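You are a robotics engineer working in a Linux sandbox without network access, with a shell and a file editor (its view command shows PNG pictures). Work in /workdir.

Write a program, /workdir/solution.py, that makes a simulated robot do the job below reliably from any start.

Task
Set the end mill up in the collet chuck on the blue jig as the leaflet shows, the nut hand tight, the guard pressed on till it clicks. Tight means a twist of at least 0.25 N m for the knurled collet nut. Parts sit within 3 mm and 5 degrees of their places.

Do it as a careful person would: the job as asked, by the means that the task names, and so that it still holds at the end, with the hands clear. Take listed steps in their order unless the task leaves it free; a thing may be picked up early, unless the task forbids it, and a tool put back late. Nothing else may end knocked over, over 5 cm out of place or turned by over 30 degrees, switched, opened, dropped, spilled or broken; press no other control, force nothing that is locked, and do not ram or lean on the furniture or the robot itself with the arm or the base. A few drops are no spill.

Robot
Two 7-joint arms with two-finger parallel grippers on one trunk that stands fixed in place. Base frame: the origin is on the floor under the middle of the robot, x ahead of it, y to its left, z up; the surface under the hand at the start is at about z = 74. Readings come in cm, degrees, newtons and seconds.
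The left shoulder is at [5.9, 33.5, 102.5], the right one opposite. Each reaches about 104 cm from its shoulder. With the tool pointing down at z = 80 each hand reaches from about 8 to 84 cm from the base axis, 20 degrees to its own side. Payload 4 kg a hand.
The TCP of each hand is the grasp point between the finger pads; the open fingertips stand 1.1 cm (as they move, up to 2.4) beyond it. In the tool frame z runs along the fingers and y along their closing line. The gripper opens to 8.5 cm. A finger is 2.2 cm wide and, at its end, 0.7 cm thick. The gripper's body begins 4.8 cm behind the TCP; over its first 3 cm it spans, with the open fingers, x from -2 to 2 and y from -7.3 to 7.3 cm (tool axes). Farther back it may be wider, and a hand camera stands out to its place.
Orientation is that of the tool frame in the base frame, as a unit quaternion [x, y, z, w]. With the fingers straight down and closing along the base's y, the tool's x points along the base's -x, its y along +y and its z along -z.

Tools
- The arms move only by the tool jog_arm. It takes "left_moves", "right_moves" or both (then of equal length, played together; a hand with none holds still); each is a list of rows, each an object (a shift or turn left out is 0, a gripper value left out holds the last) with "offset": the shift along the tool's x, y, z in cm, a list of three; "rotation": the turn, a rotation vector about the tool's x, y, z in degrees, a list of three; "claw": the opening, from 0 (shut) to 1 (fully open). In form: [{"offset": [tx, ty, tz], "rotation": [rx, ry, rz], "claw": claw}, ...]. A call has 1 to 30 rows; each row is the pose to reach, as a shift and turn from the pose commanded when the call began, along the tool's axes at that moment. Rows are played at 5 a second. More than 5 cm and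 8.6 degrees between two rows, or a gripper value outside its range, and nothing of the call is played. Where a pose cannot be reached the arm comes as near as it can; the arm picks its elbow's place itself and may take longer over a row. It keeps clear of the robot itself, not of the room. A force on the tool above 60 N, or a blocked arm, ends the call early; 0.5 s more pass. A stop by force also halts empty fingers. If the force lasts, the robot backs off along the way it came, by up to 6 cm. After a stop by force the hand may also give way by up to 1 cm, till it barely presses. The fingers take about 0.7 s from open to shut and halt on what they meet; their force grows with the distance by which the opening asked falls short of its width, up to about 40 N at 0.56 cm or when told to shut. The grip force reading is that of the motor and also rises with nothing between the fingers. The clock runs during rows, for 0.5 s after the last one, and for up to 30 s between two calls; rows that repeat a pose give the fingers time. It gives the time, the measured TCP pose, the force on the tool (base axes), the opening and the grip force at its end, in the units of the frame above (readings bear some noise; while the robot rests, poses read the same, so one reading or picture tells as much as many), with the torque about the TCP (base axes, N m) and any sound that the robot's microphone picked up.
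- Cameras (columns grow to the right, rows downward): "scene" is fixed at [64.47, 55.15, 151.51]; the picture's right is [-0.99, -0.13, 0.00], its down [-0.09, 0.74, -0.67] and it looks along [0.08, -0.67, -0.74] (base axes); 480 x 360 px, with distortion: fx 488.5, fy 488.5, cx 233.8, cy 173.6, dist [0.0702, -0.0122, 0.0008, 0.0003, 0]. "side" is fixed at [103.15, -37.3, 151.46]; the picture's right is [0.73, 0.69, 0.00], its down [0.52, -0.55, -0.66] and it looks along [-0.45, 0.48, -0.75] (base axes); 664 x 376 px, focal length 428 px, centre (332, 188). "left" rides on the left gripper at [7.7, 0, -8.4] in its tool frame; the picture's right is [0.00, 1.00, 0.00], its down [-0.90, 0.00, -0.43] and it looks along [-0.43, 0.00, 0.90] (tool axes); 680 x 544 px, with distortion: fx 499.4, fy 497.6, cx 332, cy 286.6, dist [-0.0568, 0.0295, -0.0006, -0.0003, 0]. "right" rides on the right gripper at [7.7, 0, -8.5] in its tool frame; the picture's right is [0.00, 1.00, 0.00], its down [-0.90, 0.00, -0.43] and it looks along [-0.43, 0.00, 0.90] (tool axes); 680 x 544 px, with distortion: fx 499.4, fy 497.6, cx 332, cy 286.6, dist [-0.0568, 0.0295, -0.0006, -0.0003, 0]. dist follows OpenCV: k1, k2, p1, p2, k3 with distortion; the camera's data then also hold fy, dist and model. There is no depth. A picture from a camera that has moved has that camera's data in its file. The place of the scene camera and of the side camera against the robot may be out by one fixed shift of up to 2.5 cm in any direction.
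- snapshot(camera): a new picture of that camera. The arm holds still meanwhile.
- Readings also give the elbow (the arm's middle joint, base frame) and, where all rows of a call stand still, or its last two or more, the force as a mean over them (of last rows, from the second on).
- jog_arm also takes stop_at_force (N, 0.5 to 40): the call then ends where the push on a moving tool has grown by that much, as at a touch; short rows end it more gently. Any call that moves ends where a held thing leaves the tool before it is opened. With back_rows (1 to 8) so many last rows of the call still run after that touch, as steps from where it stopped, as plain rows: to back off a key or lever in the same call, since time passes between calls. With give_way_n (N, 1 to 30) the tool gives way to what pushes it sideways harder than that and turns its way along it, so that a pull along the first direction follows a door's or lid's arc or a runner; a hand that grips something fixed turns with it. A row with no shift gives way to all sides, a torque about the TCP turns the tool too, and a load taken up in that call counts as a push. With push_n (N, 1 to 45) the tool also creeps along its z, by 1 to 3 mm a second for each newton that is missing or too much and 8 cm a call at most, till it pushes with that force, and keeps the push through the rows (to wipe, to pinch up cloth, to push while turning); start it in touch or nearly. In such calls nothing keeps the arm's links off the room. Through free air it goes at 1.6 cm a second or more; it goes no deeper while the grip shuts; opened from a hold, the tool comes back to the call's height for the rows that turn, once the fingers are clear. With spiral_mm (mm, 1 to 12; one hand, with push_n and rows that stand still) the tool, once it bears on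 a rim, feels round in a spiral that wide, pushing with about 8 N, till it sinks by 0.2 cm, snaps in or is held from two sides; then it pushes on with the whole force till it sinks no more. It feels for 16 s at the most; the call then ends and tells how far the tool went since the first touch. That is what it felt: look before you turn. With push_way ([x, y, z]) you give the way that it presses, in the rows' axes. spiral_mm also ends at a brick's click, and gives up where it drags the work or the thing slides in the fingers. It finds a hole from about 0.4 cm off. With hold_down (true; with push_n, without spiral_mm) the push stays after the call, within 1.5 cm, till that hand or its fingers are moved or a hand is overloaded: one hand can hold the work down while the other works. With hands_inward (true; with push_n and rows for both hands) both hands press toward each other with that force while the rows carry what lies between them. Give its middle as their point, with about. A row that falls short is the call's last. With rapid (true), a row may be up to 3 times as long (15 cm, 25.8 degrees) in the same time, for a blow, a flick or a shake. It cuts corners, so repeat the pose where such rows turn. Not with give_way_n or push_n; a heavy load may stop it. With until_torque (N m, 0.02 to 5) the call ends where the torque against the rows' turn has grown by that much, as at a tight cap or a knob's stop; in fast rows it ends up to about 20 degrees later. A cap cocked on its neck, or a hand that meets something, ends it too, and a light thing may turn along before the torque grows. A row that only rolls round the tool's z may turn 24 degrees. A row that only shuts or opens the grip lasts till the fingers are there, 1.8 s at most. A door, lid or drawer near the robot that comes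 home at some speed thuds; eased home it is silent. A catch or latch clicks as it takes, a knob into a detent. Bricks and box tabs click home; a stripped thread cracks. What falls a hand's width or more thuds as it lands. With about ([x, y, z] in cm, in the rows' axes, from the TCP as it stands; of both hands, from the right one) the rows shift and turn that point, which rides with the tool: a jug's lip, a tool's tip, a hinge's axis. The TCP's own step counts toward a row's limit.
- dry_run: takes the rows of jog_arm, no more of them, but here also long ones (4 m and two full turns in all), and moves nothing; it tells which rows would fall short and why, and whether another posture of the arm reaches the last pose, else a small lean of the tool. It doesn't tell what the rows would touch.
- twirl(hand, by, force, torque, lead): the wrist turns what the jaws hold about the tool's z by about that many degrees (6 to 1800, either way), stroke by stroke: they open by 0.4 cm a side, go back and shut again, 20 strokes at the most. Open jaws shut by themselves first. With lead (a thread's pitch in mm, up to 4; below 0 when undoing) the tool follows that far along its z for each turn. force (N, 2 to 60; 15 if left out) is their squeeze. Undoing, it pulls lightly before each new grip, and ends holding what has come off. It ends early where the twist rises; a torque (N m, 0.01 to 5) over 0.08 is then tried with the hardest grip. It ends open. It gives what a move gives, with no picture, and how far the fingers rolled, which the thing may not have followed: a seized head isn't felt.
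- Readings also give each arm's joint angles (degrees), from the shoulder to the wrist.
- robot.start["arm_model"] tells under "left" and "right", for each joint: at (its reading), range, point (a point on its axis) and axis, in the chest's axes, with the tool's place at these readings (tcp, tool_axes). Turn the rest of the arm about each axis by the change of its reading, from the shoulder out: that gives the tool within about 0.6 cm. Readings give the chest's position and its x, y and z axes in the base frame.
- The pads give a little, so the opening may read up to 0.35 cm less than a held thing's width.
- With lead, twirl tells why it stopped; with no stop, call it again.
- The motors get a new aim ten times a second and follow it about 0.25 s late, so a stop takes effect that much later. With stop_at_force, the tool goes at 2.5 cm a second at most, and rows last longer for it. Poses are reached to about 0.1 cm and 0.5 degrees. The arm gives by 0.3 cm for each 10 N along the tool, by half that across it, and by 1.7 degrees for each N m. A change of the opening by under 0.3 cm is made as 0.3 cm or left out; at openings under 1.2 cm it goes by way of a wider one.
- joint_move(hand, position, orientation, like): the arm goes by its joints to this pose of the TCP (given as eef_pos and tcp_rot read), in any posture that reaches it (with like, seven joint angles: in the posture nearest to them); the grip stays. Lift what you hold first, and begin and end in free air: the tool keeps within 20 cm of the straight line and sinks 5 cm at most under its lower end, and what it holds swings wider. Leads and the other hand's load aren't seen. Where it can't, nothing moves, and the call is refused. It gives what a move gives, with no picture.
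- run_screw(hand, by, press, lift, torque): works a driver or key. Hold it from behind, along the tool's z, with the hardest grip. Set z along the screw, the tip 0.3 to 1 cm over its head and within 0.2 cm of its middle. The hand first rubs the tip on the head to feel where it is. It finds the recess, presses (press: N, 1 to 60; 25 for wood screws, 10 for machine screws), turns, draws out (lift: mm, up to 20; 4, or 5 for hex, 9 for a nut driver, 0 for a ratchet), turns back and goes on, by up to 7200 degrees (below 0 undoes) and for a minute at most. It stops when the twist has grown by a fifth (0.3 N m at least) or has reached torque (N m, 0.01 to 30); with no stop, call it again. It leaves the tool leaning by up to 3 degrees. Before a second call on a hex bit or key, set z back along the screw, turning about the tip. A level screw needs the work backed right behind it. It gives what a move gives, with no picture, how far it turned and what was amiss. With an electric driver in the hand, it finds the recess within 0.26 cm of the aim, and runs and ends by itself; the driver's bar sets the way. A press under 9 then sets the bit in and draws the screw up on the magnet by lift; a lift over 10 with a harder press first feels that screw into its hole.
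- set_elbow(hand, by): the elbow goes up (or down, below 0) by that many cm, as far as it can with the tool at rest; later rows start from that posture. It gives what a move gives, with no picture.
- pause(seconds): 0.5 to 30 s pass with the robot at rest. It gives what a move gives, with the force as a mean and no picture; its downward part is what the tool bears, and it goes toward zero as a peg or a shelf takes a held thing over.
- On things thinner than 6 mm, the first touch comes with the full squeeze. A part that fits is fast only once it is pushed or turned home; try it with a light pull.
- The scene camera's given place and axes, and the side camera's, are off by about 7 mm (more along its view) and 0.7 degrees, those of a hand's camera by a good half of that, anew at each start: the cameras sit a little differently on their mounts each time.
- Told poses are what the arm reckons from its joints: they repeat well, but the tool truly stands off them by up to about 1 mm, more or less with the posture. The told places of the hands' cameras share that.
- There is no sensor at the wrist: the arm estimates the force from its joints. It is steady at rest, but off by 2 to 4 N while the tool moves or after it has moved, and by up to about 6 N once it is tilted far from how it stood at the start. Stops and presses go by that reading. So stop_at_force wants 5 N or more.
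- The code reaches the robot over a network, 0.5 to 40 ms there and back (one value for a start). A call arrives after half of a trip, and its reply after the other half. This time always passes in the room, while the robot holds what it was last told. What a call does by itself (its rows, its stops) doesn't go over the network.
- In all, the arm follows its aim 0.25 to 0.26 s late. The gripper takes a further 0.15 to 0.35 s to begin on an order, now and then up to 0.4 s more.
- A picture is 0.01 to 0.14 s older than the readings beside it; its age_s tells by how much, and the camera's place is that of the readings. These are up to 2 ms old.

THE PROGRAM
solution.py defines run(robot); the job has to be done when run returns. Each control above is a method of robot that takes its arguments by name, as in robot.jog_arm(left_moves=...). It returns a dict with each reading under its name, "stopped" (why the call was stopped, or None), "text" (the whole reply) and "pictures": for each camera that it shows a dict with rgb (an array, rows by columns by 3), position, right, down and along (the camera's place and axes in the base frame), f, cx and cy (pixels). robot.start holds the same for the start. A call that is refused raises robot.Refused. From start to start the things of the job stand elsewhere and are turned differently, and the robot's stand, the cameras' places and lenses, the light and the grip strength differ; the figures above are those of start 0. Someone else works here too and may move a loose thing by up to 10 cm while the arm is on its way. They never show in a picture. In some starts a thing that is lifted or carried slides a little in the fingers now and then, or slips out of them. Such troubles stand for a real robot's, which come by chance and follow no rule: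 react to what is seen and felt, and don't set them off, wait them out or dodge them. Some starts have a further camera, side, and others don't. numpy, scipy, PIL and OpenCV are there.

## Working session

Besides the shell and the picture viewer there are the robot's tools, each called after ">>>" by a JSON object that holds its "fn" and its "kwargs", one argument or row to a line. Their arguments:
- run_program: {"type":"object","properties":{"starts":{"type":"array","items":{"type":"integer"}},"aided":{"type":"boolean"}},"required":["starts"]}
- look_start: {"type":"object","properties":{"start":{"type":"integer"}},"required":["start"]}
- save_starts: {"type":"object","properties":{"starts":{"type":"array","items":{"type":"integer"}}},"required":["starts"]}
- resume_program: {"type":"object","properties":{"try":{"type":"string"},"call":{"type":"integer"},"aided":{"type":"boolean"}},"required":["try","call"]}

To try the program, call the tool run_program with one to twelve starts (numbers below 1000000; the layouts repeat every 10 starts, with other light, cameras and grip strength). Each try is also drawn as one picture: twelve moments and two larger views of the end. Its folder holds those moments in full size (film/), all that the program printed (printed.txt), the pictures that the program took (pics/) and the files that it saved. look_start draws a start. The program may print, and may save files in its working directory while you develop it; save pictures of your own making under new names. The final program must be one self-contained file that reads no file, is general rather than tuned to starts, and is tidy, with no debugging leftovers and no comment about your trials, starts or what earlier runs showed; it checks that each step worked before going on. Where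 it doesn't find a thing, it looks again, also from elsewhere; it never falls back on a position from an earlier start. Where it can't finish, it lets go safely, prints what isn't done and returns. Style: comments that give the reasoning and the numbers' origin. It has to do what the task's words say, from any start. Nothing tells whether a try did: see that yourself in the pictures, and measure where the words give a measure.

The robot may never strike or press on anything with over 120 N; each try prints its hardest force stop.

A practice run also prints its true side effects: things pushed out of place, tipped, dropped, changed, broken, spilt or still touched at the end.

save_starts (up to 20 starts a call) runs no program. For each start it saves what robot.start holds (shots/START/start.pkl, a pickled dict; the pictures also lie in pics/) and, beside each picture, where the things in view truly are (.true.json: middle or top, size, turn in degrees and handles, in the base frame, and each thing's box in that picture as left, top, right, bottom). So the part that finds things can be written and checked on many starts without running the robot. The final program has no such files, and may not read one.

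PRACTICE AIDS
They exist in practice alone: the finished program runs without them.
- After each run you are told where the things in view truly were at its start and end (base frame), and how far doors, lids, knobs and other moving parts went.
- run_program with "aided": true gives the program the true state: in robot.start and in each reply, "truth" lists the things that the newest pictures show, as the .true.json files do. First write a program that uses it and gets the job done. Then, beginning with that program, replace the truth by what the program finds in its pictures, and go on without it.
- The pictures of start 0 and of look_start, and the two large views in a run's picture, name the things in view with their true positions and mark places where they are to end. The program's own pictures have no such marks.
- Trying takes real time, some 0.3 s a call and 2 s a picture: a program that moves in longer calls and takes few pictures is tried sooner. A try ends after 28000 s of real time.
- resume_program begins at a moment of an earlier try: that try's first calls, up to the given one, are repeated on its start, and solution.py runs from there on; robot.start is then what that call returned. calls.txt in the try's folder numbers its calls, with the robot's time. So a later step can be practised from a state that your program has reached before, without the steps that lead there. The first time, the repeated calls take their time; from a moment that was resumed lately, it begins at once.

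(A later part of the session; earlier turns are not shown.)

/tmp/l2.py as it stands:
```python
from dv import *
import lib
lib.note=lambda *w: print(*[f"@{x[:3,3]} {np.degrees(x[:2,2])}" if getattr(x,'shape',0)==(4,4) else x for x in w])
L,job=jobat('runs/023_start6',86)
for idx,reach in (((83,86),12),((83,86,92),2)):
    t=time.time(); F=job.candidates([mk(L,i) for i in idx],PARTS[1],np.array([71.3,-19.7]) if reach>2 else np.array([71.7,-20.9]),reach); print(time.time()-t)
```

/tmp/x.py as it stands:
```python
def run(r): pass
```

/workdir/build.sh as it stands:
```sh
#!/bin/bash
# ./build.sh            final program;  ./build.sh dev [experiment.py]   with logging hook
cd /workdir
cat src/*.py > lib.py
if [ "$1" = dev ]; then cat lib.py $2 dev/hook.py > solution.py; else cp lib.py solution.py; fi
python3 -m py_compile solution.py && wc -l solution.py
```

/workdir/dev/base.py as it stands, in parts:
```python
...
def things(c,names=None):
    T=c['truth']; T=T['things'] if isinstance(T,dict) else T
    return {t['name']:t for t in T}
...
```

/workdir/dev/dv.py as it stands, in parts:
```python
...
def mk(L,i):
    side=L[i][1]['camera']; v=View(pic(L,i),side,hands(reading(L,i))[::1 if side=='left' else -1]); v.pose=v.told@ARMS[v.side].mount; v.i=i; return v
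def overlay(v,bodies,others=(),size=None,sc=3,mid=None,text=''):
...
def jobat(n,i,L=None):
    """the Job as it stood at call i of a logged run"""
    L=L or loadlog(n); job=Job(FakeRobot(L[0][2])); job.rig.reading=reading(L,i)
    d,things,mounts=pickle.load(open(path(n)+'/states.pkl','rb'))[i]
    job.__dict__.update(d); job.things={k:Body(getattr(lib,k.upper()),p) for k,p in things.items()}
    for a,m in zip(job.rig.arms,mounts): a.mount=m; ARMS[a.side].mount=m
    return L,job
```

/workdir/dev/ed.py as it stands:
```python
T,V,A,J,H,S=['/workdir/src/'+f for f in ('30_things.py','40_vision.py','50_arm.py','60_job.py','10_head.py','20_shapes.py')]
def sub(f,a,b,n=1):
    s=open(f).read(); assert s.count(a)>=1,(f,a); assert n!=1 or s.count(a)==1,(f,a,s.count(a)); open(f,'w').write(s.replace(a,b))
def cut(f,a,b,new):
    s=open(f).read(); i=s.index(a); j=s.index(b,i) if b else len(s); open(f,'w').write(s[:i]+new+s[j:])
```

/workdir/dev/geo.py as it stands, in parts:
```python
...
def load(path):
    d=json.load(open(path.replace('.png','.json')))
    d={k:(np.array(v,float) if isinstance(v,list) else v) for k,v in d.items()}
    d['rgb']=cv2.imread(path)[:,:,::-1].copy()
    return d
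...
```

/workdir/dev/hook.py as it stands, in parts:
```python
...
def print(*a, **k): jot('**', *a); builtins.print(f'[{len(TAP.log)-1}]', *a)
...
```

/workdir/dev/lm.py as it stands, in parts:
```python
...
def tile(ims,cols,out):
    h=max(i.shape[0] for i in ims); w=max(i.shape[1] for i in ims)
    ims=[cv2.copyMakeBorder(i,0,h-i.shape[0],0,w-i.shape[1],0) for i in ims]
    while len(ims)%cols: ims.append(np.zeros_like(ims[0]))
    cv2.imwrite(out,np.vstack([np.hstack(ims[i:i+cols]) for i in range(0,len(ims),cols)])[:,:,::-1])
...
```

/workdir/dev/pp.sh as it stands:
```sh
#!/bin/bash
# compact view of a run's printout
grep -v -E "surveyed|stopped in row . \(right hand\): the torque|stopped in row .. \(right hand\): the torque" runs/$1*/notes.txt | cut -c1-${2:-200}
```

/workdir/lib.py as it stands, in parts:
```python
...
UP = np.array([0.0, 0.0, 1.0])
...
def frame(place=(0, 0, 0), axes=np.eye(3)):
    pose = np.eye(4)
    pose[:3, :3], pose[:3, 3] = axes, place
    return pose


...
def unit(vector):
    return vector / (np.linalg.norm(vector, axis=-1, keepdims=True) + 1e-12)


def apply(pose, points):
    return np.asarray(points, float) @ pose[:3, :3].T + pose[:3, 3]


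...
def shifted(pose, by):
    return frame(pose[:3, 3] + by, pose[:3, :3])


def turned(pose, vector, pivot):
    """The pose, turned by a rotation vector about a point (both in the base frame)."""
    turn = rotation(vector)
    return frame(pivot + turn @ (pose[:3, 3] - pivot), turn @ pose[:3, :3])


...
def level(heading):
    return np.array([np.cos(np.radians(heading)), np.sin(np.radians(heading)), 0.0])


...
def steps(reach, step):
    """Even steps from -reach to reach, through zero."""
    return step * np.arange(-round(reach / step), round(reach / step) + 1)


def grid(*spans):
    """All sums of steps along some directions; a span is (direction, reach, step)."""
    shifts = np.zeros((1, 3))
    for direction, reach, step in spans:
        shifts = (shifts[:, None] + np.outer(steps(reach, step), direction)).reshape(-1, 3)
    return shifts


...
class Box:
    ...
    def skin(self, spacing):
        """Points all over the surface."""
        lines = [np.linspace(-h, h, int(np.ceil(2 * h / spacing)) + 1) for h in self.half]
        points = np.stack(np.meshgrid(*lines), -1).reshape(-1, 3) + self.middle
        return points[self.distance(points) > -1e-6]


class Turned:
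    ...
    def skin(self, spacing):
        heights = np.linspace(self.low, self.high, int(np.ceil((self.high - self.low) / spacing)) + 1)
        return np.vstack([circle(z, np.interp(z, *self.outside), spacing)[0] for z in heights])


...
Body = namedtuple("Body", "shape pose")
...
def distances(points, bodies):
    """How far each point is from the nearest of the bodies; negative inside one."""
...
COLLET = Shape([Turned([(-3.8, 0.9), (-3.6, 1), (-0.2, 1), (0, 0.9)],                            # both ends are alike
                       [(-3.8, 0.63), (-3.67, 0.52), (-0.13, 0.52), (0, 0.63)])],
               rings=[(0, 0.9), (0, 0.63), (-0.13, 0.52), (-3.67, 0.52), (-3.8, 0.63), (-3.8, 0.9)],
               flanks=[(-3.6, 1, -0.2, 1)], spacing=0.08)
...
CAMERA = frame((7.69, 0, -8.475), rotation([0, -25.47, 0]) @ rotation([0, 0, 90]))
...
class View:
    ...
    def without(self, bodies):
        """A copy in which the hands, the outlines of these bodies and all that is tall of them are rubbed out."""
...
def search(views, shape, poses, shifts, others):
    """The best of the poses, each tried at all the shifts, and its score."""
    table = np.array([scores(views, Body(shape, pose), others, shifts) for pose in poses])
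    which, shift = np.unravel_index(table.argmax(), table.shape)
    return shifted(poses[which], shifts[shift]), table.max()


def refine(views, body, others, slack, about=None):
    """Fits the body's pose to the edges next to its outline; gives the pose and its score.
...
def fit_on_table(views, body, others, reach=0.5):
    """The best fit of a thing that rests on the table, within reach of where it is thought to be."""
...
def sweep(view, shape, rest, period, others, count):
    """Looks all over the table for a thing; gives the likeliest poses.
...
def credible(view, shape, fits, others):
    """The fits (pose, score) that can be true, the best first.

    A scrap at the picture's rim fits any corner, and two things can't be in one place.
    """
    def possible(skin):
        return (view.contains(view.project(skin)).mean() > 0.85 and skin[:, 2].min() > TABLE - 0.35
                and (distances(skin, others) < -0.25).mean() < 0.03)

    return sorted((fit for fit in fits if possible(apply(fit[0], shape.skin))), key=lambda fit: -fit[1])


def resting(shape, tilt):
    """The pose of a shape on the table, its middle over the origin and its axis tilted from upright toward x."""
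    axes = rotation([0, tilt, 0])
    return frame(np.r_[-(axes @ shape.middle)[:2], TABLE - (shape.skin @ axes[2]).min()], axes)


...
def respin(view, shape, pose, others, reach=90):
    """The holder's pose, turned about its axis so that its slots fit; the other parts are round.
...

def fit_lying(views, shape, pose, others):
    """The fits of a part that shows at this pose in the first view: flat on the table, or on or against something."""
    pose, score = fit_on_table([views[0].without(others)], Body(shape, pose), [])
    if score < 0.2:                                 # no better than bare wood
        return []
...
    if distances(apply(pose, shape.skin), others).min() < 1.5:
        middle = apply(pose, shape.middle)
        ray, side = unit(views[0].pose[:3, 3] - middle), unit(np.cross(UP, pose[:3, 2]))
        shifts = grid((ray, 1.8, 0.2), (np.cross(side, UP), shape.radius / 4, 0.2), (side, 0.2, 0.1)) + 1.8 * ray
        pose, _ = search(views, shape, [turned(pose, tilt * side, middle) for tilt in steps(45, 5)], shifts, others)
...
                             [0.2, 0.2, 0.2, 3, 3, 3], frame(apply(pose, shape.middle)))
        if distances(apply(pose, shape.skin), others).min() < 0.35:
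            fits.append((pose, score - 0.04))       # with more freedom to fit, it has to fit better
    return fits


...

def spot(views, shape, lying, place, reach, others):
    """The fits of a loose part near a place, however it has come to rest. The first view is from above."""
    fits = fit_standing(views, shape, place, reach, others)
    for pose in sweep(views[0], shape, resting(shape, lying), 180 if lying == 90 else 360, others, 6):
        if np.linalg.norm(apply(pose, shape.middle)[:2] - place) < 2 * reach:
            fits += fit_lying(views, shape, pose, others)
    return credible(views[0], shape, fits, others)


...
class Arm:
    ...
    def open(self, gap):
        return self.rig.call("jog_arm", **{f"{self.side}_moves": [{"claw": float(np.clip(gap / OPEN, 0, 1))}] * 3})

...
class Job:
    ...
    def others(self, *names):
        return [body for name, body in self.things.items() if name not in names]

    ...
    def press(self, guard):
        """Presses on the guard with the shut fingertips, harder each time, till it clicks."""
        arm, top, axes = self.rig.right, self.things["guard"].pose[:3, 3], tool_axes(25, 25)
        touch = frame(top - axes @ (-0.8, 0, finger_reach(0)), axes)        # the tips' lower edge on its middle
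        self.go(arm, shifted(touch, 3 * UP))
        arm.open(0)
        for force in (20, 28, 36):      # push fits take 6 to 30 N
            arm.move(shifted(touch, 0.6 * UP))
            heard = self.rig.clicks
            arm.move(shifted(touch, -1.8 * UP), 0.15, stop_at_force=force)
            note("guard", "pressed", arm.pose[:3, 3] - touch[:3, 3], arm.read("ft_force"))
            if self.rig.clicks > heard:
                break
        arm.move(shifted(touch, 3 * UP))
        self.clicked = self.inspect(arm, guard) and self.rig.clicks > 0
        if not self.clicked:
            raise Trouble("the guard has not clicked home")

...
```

```bash
cd /workdir; cat > /tmp/l3.py <<'E'
from dv import *
import lib
L,job=jobat('runs/023_start6',86); V=[mk(L,i) for i in (83,86,92)]; O=job.others(); sh=COLLET; ims=[]
print(job.things.keys())
for p in sweep(V[0],sh,resting(sh,90),180,O,6):
    q,s=fit_on_table([V[0].without(O)],Body(sh,p),[]); print(apply(p,sh.middle),p[:3,2],s)
    if np.linalg.norm(apply(p,sh.middle)[:2]-(71.7,-20.9))<2:
        ims.append(overlay(V[0],[Body(sh,q)]))
        for f,s in fit_lying(V,sh,p,O):
            print('   ',apply(f,sh.middle),f[:3,2],s,distances(apply(f,sh.skin),O).min(),(distances(apply(f,sh.skin),O)<-.25).mean())
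            ims+=[overlay(v,[Body(sh,f)],[]) for v in V]
tile(ims,4,'/tmp/a.png')
E
./py /tmp/l3.py
```

```text
dict_keys(['jig', 'stand', 'mill', 'guard', 'block', 'nut', 'holder'])
[ 72.   -20.79  75.  ] [0.2  0.98 0.  ] 0.6010577038692783
    [ 71.71 -20.84  75.  ] [ 0.26  0.97 -0.  ] 0.0 -1.121483201969255 0.9166666666666666
    [ 71.7  -20.85  77.33] [ 0.15  0.96 -0.23] 0.502796088727108 -0.46605379371626166 0.06481481481481481
[71.52 -2.67 75.  ] [0.3  0.95 0.  ] 0.11366726934331878
[83.64  6.57 75.  ] [0.99 0.11 0.  ] 0.3314695354532188
[74.52 -2.67 75.  ] [-0.22  0.98  0.  ] 0.12625820769114626
[87.24  2.73 75.  ] [-0.68  0.74  0.  ] 0.31620802999260317
[89.28 -4.11 75.  ] [0.95 0.31 0.  ] 0.2495209793184127
```

View /tmp/a.png

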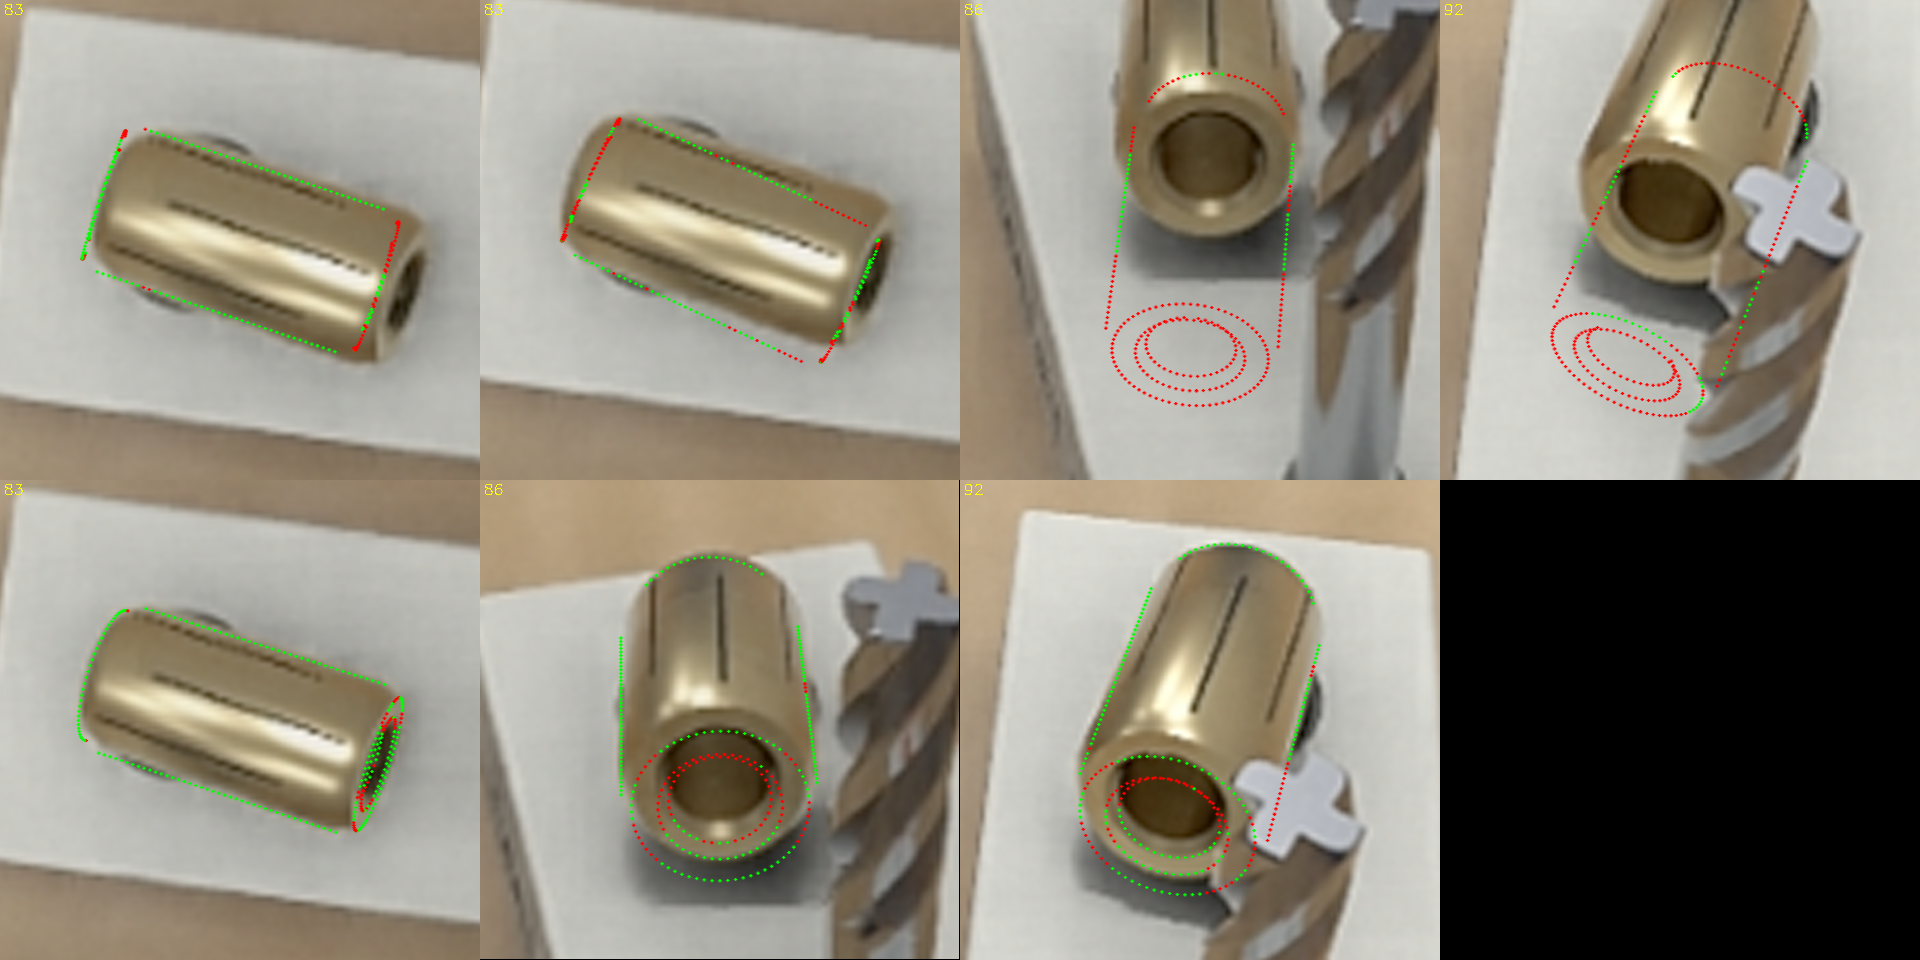

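```bash
cd /workdir; cat > /tmp/e.py <<'E'
from ed import *
cut(V,'def fit_lying(','def spot(','''def fit_propped(views, shape, poses, shifts, others):
    """The best fit of a part that leans on something: coarsely among the poses and shifts, then finely."""
    pose, _ = search(views, shape, poses, shifts, others)
    step = np.degrees(0.12 / shape.radius)
    poses = [turned(pose, turn, apply(pose, shape.middle)) for turn in grid(*((axis, 2 * step, step) for axis in pose[:3, :2].T))]
    pose, _ = search(views, shape, poses, grid(*((axis, 0.3, 0.1) for axis in np.eye(3))), others)
    pose, score = refine(views, Body(shape, respin(views[0], shape, pose, others)), others,
                         [0.2, 0.2, 0.2, 3, 3, 3], frame(apply(pose, shape.middle)))
    return pose, score - 0.04                       # with more freedom to fit, it has to fit better


def fit_lying(views, shape, pose, others):
    """The fits of a part that shows at this pose in the first view: flat on the table, or on or against something."""
    pose, score = fit_on_table([views[0].without(others)], Body(shape, pose), [])
    if score < 0.2:                                 # no better than bare wood
        return []
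    fits = [fit_on_table(views, Body(shape, respin(views[0], shape, pose, others)), others, 0.2)]
    if distances(apply(pose, shape.skin), others).min() < 1.5:
        middle = apply(pose, shape.middle)
        ray, side = unit(views[0].pose[:3, 3] - middle), unit(np.cross(UP, pose[:3, 2]))
        poses = [shifted(turned(pose, tilt * side, middle), 3.6 * ray) for tilt in steps(45, 5)]
        shifts = grid((ray, 1.8, 0.2), (np.cross(side, UP), shape.radius / 4, 0.2), (side, 0.2, 0.1)) - 1.8 * ray
        pose, score = fit_propped(views, shape, poses, shifts, others)
        if distances(apply(pose, shape.skin), others).min() < 0.35:
            fits.append((pose, score))
    return fits


def fit_cocked(views, shape, pose, others):
    """The best fit of a part that is stuck aslant in the mouth of its hole; at pose it would stand in it."""
    foot = apply(pose, UP * shape.skin[:, 2].min())
    leans = [lean for lean in grid((level(0), 48, 8), (level(90), 48, 8)) if np.linalg.norm(lean) < 50]
    return fit_propped(views, shape, [shifted(turned(pose, lean, foot), UP) for lean in leans],
                       grid(*((axis, 0.8, 0.2) for axis in np.eye(3))), others)


''')
sub(V,'''    A scrap at the picture's rim fits any corner, and two things can't be in one place.
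''','''    A scrap at the picture's rim fits any corner, and two things can't be in one place, but for
    an end that dips into one of the block's holes.
''')
sub(V,'.mean() < 0.03)','.mean() < 0.15)')
E
./py /tmp/e.py; ./build.sh dev; ./py /tmp/l2.py; (time ./py /tmp/l1.py) 2>&1 | cut -c1-150 | grep -A1 -E "^(19|21)|  t "| grep -v "^--"
```

```text
1580 solution.py
collet candidate 0.6075251013219299 [ 71.65 -20.84  77.71] [ 0.13  0.96 -0.23]
collet candidate 0.5221926758660066 [ 71.67 -21.1   77.16] [-0.14 -0.81  0.56]
collet candidate 0.16871538198546485 [ 71.96 -19.78  77.25] [ 0.01 -0.    1.  ]
8.971853017807007
collet candidate 0.6882874210665171 [ 71.7  -20.86  77.52] [ 0.16  0.94 -0.31]
collet candidate 0.591228200518054 [ 71.71 -20.85  77.33] [-0.16 -0.91  0.38]
collet candidate 0.09300978114912055 [ 71.81 -20.23  77.05] [ 0.01 -0.    1.  ]
8.690392017364502
19 holder [61.8 12.1 76. ] 76
  t 7.0
    [61.74 12.09 75.94] [-0.03 -0.97  0.24] 0.5
  t 10.1
   => [61.73 12.1  75.96] [-0.02 -0.97  0.24] 0.48 -0.03 
19 collet [ 60.  -19.9  75. ] 90
  t 6.0
    [ 60.1  -20.05  74.94] [ 0.36  0.93 -0.  ] 0.63
  t 7.6
   => [ 60.04 -20.08  75.03] [ 0.36  0.93 -0.  ] 0.66 0.66 
19 mill [ 59.1 -26.8  78.4] 0
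  t 9.3
    [ 59.07 -26.99  78.45] [ 0. -0. -1.] 0.55
  t 11.2
   => [ 59.09 -26.97  78.47] [ 0. -0. -1.] 0.65 0.64 [-4.4 52.5]
19 nut [56.8 -4.1 75.3] 180
  t 5.1
    [56.88 -4.25 75.17] [-0. -0. -1.] 0.84
  t 6.6
   => [56.83 -4.25 75.26] [ 0. -0. -1.] 0.86 0.6 
21 collet [64.   1.2 75. ] 90
  t 7.6
    [64.07  0.95 74.93] [-0.01  1.    0.  ] 0.61
  t 12.9
   => [64.08  1.08 74.99] [-0.01  1.   -0.  ] 0.64 0.64 
21 guard [60.1  3.5 74.9] 90
  t 4.9
    [60.18  3.48 74.82] [ 0.01  1.   -0.  ] 0.69
  t 6.8
   => [60.17  3.52 74.82] [ 0.01  1.   -0.  ] 0.73 0.61 
21 guard [60.1  3.5 74.9] 90
  t 5.1
    [60.05  3.54 74.8 ] [0. 1. 0.] 0.71
  t 7.0
   => [60.06  3.49 74.79] [0. 1. 0.] 0.7 0.7 
21 mill [55.2  6.2 74.5] 90
  t 9.2
    [55.31  6.13 74.44] [0. 1. 0.] 0.71
  t 11.4
   => [55.33  6.12 74.44] [-0.  1.  0.] 0.7 0.68 [-3.8 20.1]
```

```bash
cd /workdir; echo "RESUME=('023_start6',80)" > /tmp/x.py; ./build.sh dev /tmp/x.py; sed -n 78,84p runs/023_start6/calls.txt | cut -c1-200; ./py - <<'E'
import pickle
S=pickle.load(open('/workdir/runs/023_start6/states.pkl','rb'))
for i in (79,80): print(i,S[i][0]['racked'],S[i][0]['last_seen'].keys(),S[i][1].keys(), S[i][0]['last_seen']['collet'][:3,3])
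E
```

```text
1581 solution.py
78 180.5 s jog_arm
79 182.3 s jog_arm
80 183.4 s jog_arm
81 186.2 s joint_move
82 188.3 s jog_arm
83 188.3 s snapshot
84 193.5 s joint_move
79 {'mill', 'guard', 'nut'} dict_keys(['jig', 'stand', 'block', 'nut', 'holder', 'collet']) dict_keys(['jig', 'stand', 'mill', 'guard', 'block', 'nut', 'holder']) [ 71.83375058 -19.98314028  79.07153313]
80 {'mill', 'guard', 'nut'} dict_keys(['jig', 'stand', 'block', 'nut', 'holder', 'collet']) dict_keys(['jig', 'stand', 'mill', 'guard', 'block', 'nut', 'holder']) [ 71.28 -19.66  91.02]
```

>>> {"fn": "resume_program", "kwargs": {
  "try": "023_start6",
  "call": 80,
  "aided": true
}}

```text
start 6: the program ran to its end; ended at 651 s after 204 calls; force stops 0; side effects: none; picture: runs/024_start6/film.png
truly, at the start (base frame, cm): taper holder middle [59.8, 10.0, 81.8], turned -61.0 degrees; collet middle [71.9, -20.1, 77.3], turned -87.0 degrees; long end mill middle [72.2, -26.1, 78.8], turned -87.0 degrees; knurled collet nut middle [63.5, -18.1, 75.3], turned -114.0 degrees; tip guard middle [72.5, -32.1, 77.2], turned -87.0 degrees; holder stand middle [59.8, 10.0, 78.4], turned -96.0 degrees; collet block middle [72.2, -26.1, 75.3], turned -87.0 degrees
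truly, at the end (base frame, cm): taper holder middle [73.0, 2.0, 81.8], turned -88.0 degrees; collet middle [73.0, 2.0, 87.1], turned 124.0 degrees; long end mill middle [73.0, 2.0, 89.6], turned -73.0 degrees; knurled collet nut middle [73.0, 2.0, 88.1], turned -94.0 degrees; tip guard middle [73.0, 2.0, 92.7], turned -82.0 degrees; collet block middle [72.1, -26.0, 75.3], turned -87.0 degrees; holder stand middle [59.7, 10.0, 78.4], turned -96.0 degrees; leaflet middle [89.1, 14.4, 87.3], turned -74.0 degrees
[204] Done.
```

```bash
cd /workdir; dev/pp.sh 024_start6 220
```

```text
[6 121s] collet candidate 0.64 [ 71.69 -20.87  77.57] [ 0.15  0.94 -0.3 ]   T [71.7, -20.9, 77.5] -28.0 73 [75.6, 79.4]
[6 121s] collet candidate 0.48 [ 71.68 -21.12  77.12] [-0.15 -0.79  0.59]   T [71.7, -20.9, 77.5] -28.0 73 [75.6, 79.4]
[6 121s] collet candidate 0.17 [ 71.97 -19.78  77.26] [ 0.01 -0.    1.  ]   T [71.7, -20.9, 77.5] -28.0 73 [75.6, 79.4]
[16 146s] collet candidate 0.67 [ 71.77 -20.9   77.46] [ 0.17  0.94 -0.3 ]   T [71.7, -20.9, 77.5] -28.0 73 [75.6, 79.4]
[16 146s] collet candidate 0.46 [ 71.71 -21.06  77.21] [-0.1  -0.86  0.5 ]   T [71.7, -20.9, 77.5] -28.0 73 [75.6, 79.4]
[16 146s] collet candidate 0.13 [ 71.99 -19.79  77.13] [ 0.02 -0.01  1.  ]   T [71.7, -20.9, 77.5] -28.0 73 [75.6, 79.4]
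[16 146s] collet found 0.67 @[ 71.44 -22.68  78.03] yaw 82.1 axis [-0.17 -0.94  0.3 ] [ 71.77 -20.9   77.46] False   T [71.7, -20.9, 77.5] -28.0 73 [75.6, 79.4]
[16 149s] plan 22.25 right -100.44 @[ 71.51 -22.31  79.37] yaw -100.4 axis [-0.02 -0.09 -1.  ] then @[72.79  0.61 89.06] yaw 80.0 axis [ 0.17  0.96 -0.21]
[21 163s] collet measured 0.75 @[ 71.4  -22.62  78.  ] yaw 82.1 axis [-0.17 -0.94  0.3 ]   T [71.7, -20.9, 77.5] -28.0 73 [75.6, 79.4]
[21 165s] plan 22.65 right -100.37 @[ 71.46 -22.26  79.35] yaw -100.4 axis [-0.02 -0.09 -1.  ] then @[72.79  0.61 89.06] yaw 80.0 axis [ 0.17  0.96 -0.21]
[24 170s] collet measured 0.79 @[ 71.41 -22.56  77.98] yaw 81.9 axis [-0.18 -0.94  0.3 ]   T [71.7, -20.9, 77.5] -28.0 73 [75.6, 79.4]
[27 173s] collet gap 1.92   T [71.7, -20.9, 77.5] -28.0 73 [75.6, 79.4]
[34 196s] collet held 0.71 @[73.06  1.87 94.04] yaw -99.2 axis [0.7 0.4] [73.01  1.84 90.24] expected [73.06  1.97 90.14]   T [73.0, 1.8, 92.1] 123.0 1 [90.2, 94.0]
[37 202s] collet lowered @[73.03  1.99 89.75] yaw -99.2 axis [0.3 0.2] to go [-0.    0.    0.03] [3.5 0.2 2.1]   T [73.0, 1.9, 87.8] 123.0 1 [85.9, 89.7]
[44 214s] collet inspected 0.69 @[72.97  1.93 89.13] yaw -180.0 axis [ 0.7 -0.2] [-0.06 -0.05  0.11]   T [73.0, 1.9, 87.1] 125.0 0 [85.2, 89.0]
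[44 216s] plan 5.80 right 40.00 @[ 71.72 -26.39  82.21] yaw 40.0 axis [ 0.32  0.27 -0.91] then @[72.58  1.46 93.12] yaw 50.0 axis [ 0.27  0.32 -0.91]
[48 223s] block measured 0.95 @[ 72.15 -25.99  73.87] yaw -87.3 axis [0. 0.]   T [72.2, -26.0, 75.3] -87.0 0 [74.0, 76.6]
[48 223s] mill measured 0.48 @[ 72.12 -26.01  83.17] yaw 0.0 axis [-0.1  0.1]   T [72.2, -26.0, 78.8] -87.0 0 [74.4, 83.3]
[48 225s] plan 5.81 right 39.76 @[ 71.66 -26.41  82.17] yaw 40.1 axis [ 0.32  0.27 -0.91] then @[72.58  1.46 93.12] yaw 50.0 axis [ 0.27  0.32 -0.91]
[51 230s] block measured 0.93 @[ 72.13 -25.99  73.86] yaw -87.3 axis [-0.  0.]   T [72.2, -26.0, 75.3] -87.0 0 [74.0, 76.6]
[51 230s] mill measured 0.49 @[ 72.14 -25.98  83.16] yaw -0.0 axis [-0.1  0.1]   T [72.2, -26.0, 78.8] -87.0 0 [74.4, 83.3]
[54 233s] mill gap 0.99   T [72.1, -26.0, 78.9] -87.0 0 [74.4, 83.3]
[58 241s] mill held 0.49 @[ 73.25   2.01 100.  ] yaw 10.1 axis [0.4 1.1] [73.19  1.84 91.11] expected [73.16  1.8  91.09]   T [73.1, 1.9, 95.4] -75.0 0 [91.0, 99.9]
[61 247s] mill lowered @[72.97  1.94 94.25] yaw 10.0 axis [-0.   0.1] to go [0.   0.01 0.23] [ 0.8 -0.6  5.4]   T [72.9, 1.9, 89.7] -75.0 1 [85.2, 94.1]
[67 254s] mill inspected 0.40 @[72.93  2.02 94.18] yaw -180.0 axis [0. 0.] [-0.04  0.08  0.07]   T [72.9, 2.0, 89.6] -75.0 0 [85.2, 94.1]
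[67 257s] plan 8.52 right 10.00 @[ 63.03 -18.2   76.93] yaw 10.0 axis [ 0.42  0.07 -0.91] then @[72.78  1.54 90.15] yaw 60.0 axis [ 0.21  0.37 -0.91]
[70 263s] nut measured 0.92 @[ 63.55 -18.1   76.81] yaw -2.8 axis [0. 0.]   T [63.5, -18.1, 75.3] -114.0 0 [74.0, 76.6]
[70 265s] plan 8.54 right 7.18 @[ 63.04 -18.17  77.09] yaw 7.2 axis [ 0.42  0.05 -0.91] then @[72.78  1.54 90.15] yaw 60.0 axis [ 0.21  0.37 -0.91]
[76 273s] nut measured 0.88 @[ 63.54 -18.08  76.81] yaw -8.4 axis [ 0. -0.]   T [63.5, -18.1, 75.3] -114.0 0 [74.0, 76.6]
[79 276s] nut gap 4.19   T [63.5, -18.1, 75.3] -114.0 0 [74.0, 76.6]
[83 283s] nut held 0.83 @[72.95  2.02 98.61] yaw 50.4 axis [0.4 0.3] [72.94  2.01 96.01] expected [72.98  2.1  96.16]   T [72.9, 2.1, 97.1] -66.0 1 [95.8, 98.5]
[86 291s] nut lowered @[73.01  1.92 90.02] yaw 50.1 axis [-0.3 -0.1] to go [-0.02 -0.06  0.25] [ 0.1 -2.7  4.5]   T [73.0, 2.0, 88.5] -67.0 0 [87.2, 89.9]
[93 300s] nut inspected 0.77 @[72.94  2.   89.97] yaw -180.0 axis [-0.6 -0.5] [-0.09  0.02  0.11]   T [73.0, 2.0, 88.5] -67.0 0 [87.2, 89.8]
[101 316s] stroke 89.76 False -14.76 0.32 4.16 35.80 [-2.8 -1.4  0.8]
[105 326s] stroke 180.18 False -15.41 0.28 4.16 35.30 [-3.8 -2.8  0.1]
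[109 336s] stroke 270.65 False -15.47 0.26 4.16 35.90 [-3.3 -2.5  0.5]
[113 344s] stroke 361.03 False -15.38 0.13 4.16 36.00 [-2.9 -1.3  1.1]
[117 355s] stroke 451.30 False -15.27 0.25 4.16 35.80 [-4.1 -2.1  0.6]
[121 364s] stroke 541.12 False -14.82 0.13 4.16 36.00 [-2.6 -1.3  0.2]
[125 372s] stroke 631.21 False -15.09 0.15 4.13 35.00 [-1.3 -1.2  0.6]
[129 384s] stroke 721.50 False -15.30 0.24 4.13 35.50 [-2.  -2.7 -1. ]
[133 396s] stroke 811.62 False -15.12 0.14 4.13 35.20 [-3.9 -2.   0.6]
[137 407s] stroke 901.50 False -14.88 0.22 4.13 36.20 [-3.1 -1.5  1.1]
[141 418s] stroke 991.23 False -14.73 0.20 4.06 34.80 [-2.7 -2.3  1.3]
[145 429s] stroke 1081.41 False -15.18 0.23 4.06 35.00 [-4.4 -1.7  1.8]
[149 437s] stroke 1112.89 True 43.53 0.13 4.06 35.70 [ 0.5 -0.5  0.6]
[153 442s] stroke 1118.77 True 69.12 0.09 4.06 36.10 [ 0.1 -2.1  0.9]
[157 447s] stroke 1128.35 True 65.42 0.18 4.13 35.80 [0.9 0.2 2.3]
[165 455s] nut inspected 0.74 @[72.91  2.03 89.51] yaw -180.0 axis [-0.5 -0.6] [-0.13  0.05  0.09]   T [73.0, 2.0, 88.1] -94.0 0 [86.8, 89.4]
[165 458s] plan 8.78 right 40.00 @[ 71.93 -32.35  79.68] yaw 40.0 axis [ 0.32  0.27 -0.91] then @[72.54  1.55 95.4 ] yaw 50.0 axis [ 0.27  0.32 -0.91]
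[169 466s] block measured 0.95 @[ 72.09 -25.94  73.88] yaw -87.2 axis [ 0. -0.]   T [72.1, -26.0, 75.3] -87.0 0 [74.0, 76.6]
[169 466s] guard measured 0.81 @[ 72.38 -31.98  78.87] yaw 0.0 axis [0. 0.]   T [72.4, -32.0, 77.2] -87.0 0 [75.4, 79.0]
[169 468s] plan 8.79 right 40.00 @[ 71.91 -32.37  79.71] yaw 40.0 axis [ 0.32  0.27 -0.91] then @[72.54  1.55 95.4 ] yaw 50.0 axis [ 0.27  0.32 -0.91]
[172 475s] block measured 0.94 @[ 72.06 -25.95  73.88] yaw -87.2 axis [-0. -0.]   T [72.1, -26.0, 75.3] -87.0 0 [74.0, 76.6]
[172 475s] guard measured 0.85 @[ 72.34 -32.    78.89] yaw -0.0 axis [-0.  0.]   T [72.4, -32.0, 77.2] -87.0 0 [75.4, 79.0]
[175 479s] guard gap 1.76   T [72.4, -32.0, 77.2] -87.0 0 [75.4, 79.0]
[179 488s] guard held 0.78 @[ 72.91   1.86 100.13] yaw 10.0 axis [-1.5 -1.9] [73.    1.97 96.53] expected [72.93  1.89 96.28]   T [73.0, 1.9, 98.2] -80.0 1 [96.4, 100.0]
[182 497s] guard lowered @[72.97  2.   94.61] yaw 9.7 axis [-0.4 -0. ] to go [ 0.04 -0.01  0.14] [0.1 0.2 5.9]   T [73.0, 2.0, 92.8] -82.0 1 [91.0, 94.6]
[189 509s] guard inspected 0.76 @[72.86  2.04 94.78] yaw -180.0 axis [-2.5 -1.4] [-0.07  0.02  0.21]   T [73.0, 2.0, 92.8] -83.0 0 [91.0, 94.6]
   >> 195 ['heard: snap']
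[195 521s] guard pressed [ 0.05  0.03 -0.3 ] [-1.7 -1.5 16.9]   T [73.1, 2.1, 92.7] -82.0 1 [90.9, 94.5]
[202 532s] guard inspected 0.82 @[72.97  2.01 94.65] yaw -180.0 axis [-0.5 -0.3] [ 0.03 -0.    0.09]   T [73.0, 2.0, 92.7] -82.0 0 [90.9, 94.5]
** Done.
```

View /workdir/runs/024_start6/film.png

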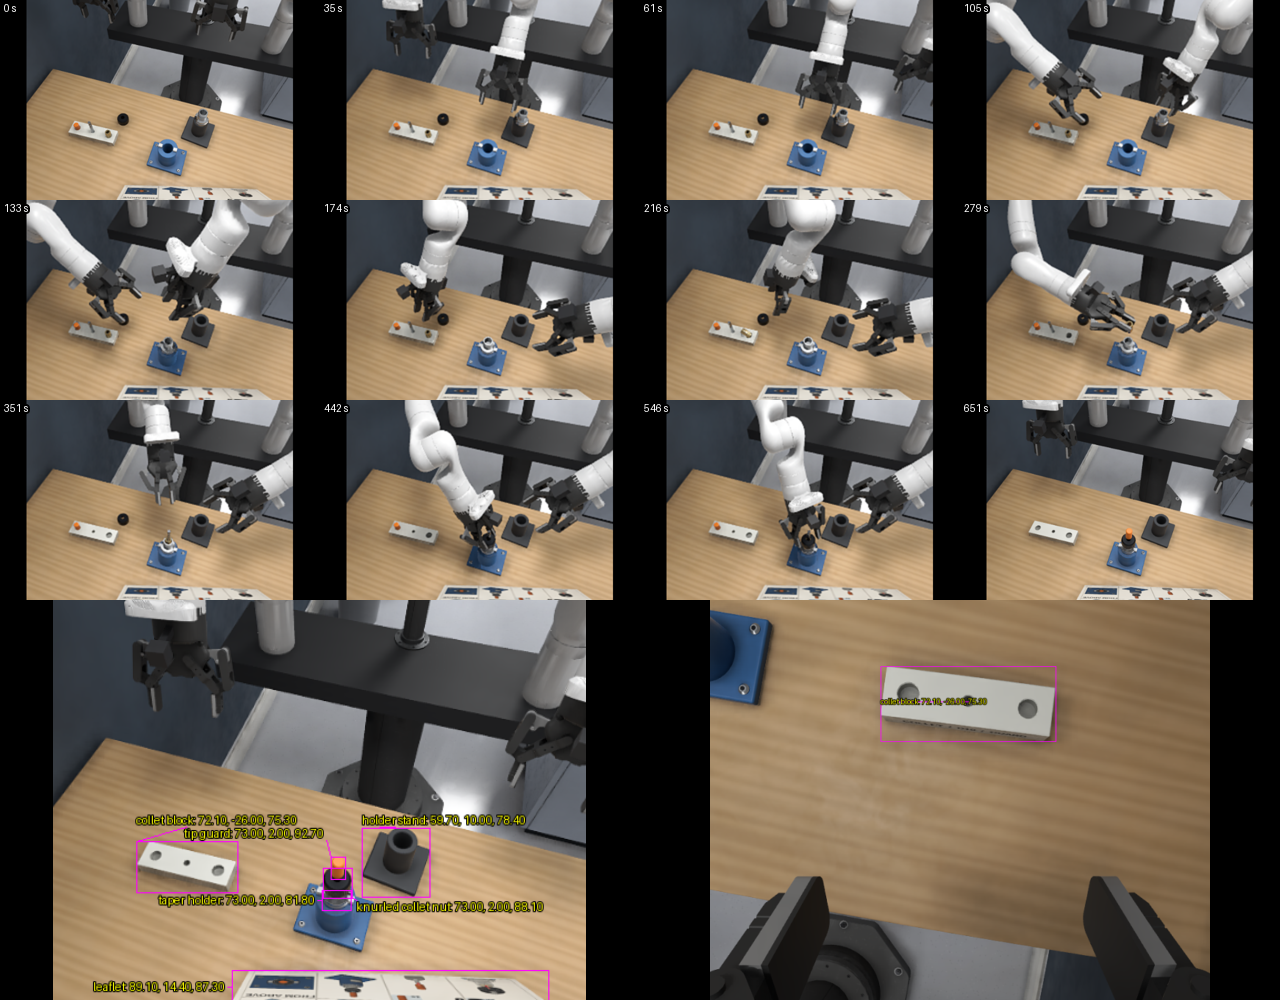

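```bash
cd /workdir; echo "RESUME=('023_start3',254)" > /tmp/x.py; ./build.sh dev /tmp/x.py; ./py - <<'E'
import pickle
S=pickle.load(open('/workdir/runs/023_start3/states.pkl','rb'))
for i in (254,): print(i,S[i][0]['placed'],S[i][0]['tight'],S[i][1].keys())
E
```

```text
1581 solution.py
254 ['holder', 'collet', 'mill', 'nut', 'guard'] True dict_keys(['jig', 'stand', 'block', 'holder', 'collet', 'mill', 'nut', 'guard'])
```

>>> {"fn": "resume_program", "kwargs": {
  "try": "023_start3",
  "call": 254,
  "aided": true
}}

```text
start 3: the program ran to its end; ended at 721 s after 53 calls; force stops 0; side effects: none; picture: runs/025_start3/film.png
truly, at the start (base frame, cm): taper holder middle [59.3, 8.9, 81.8], turned -52.0 degrees; collet middle [75.5, -14.8, 77.3], turned -99.0 degrees; long end mill middle [74.6, -20.7, 78.8], turned -99.0 degrees; knurled collet nut middle [65.1, -7.9, 75.3], turned -117.0 degrees; tip guard middle [73.6, -26.6, 77.2], turned -99.0 degrees; holder stand middle [59.3, 8.9, 78.4], turned -87.0 degrees; collet block middle [74.6, -20.7, 75.3], turned -99.0 degrees
truly, at the end (base frame, cm): taper holder middle [73.0, 2.0, 81.8], turned -89.0 degrees; collet middle [73.0, 2.0, 87.1], turned -103.0 degrees; long end mill middle [73.0, 2.0, 89.6], turned -88.0 degrees; knurled collet nut middle [73.0, 2.0, 88.1], turned -60.0 degrees; tip guard middle [73.0, 2.0, 92.8], turned -100.0 degrees; holder stand middle [59.2, 9.0, 78.4], turned -87.0 degrees; collet block middle [74.6, -20.8, 75.3], turned -100.0 degrees
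[17] To press the guard on: the guard has not clicked home.
[34] To press the guard on: the guard has not clicked home.
[51] To press the guard on: the guard has not clicked home.
[53] Not done: press the guard on.
```

```bash
cd /workdir; dev/pp.sh 025_start3 220
```

```text
[5 354s] guard pressed [ 0.07 -0.03 -0.04] [-3.8 -1.9 15.9]   T [73.1, 2.1, 92.8] -99.0 1 [91.0, 94.6]
[7 358s] guard pressed [ 0.11  0.05 -0.05] [-5.4 -3.9 27. ]   T [73.1, 2.1, 92.8] -99.0 1 [91.0, 94.6]
   >> 9 ['stopped in row 12 (right hand): the arm was blocked']
[9 362s] guard pressed [0.15 0.03 0.02] [-2.8 -2.6  0. ]   T [73.1, 2.1, 92.8] -99.0 1 [91.0, 94.7]
[17 370s] guard inspected 0.80 @[73.03  1.97 94.66] yaw -0.1 axis [ 0.1 -0.3] [-0.05 -0.02  0.2 ]   T [73.0, 2.0, 92.8] -99.0 0 [91.0, 94.6]
** To press the guard on: the guard has not clicked home.
[23 377s] guard pressed [ 0.12  0.1  -0.05] [-2.3 -2.3 16.7]   T [73.1, 2.1, 92.8] -99.0 1 [91.0, 94.6]
[25 381s] guard pressed [ 0.12  0.08 -0.08] [-3.  -2.4 26.3]   T [73.1, 2.1, 92.8] -99.0 1 [91.0, 94.6]
   >> 27 ['stopped in row 12 (right hand): the arm was blocked']
[27 385s] guard pressed [ 0.14  0.1  -0.01] [-2.7 -1.6  1. ]   T [73.1, 2.1, 92.8] -100.0 1 [91.0, 94.7]
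[34 392s] guard inspected 0.79 @[73.03  1.97 94.66] yaw -0.1 axis [ 0.1 -0.3] [-0.05 -0.01  0.2 ]   T [73.0, 2.0, 92.8] -100.0 0 [91.0, 94.6]
** To press the guard on: the guard has not clicked home.
[40 399s] guard pressed [ 0.12  0.07 -0.06] [-3.5 -1.5 16.8]   T [73.1, 2.1, 92.8] -100.0 1 [91.0, 94.6]
[42 403s] guard pressed [ 0.09  0.07 -0.09] [-3.5 -2.4 26.1]   T [73.1, 2.1, 92.8] -100.0 1 [91.0, 94.6]
   >> 44 ['stopped in row 12 (right hand): the arm was blocked']
[44 406s] guard pressed [ 0.14  0.04 -0.02] [-2.2 -0.8  2.6]   T [73.1, 2.1, 92.8] -100.0 1 [91.0, 94.7]
[51 413s] guard inspected 0.79 @[73.03  1.97 94.66] yaw -0.1 axis [ 0.  -0.4] [-0.05 -0.02  0.2 ]   T [73.0, 2.0, 92.8] -100.0 0 [91.0, 94.6]
** To press the guard on: the guard has not clicked home.
** Not done: press the guard on.
```

```bash
cd /workdir; cat > /tmp/e.py <<'E'
from ed import *
sub(J,'''            heard = self.rig.clicks
''','')
sub(J,'if self.rig.clicks > heard:','if self.rig.clicks:')
sub(J,'for force in (20, 28, 36):','for force in (20, 27, 34):')
E
./py /tmp/e.py; ./build.sh dev
```

```text
1579 solution.py
```

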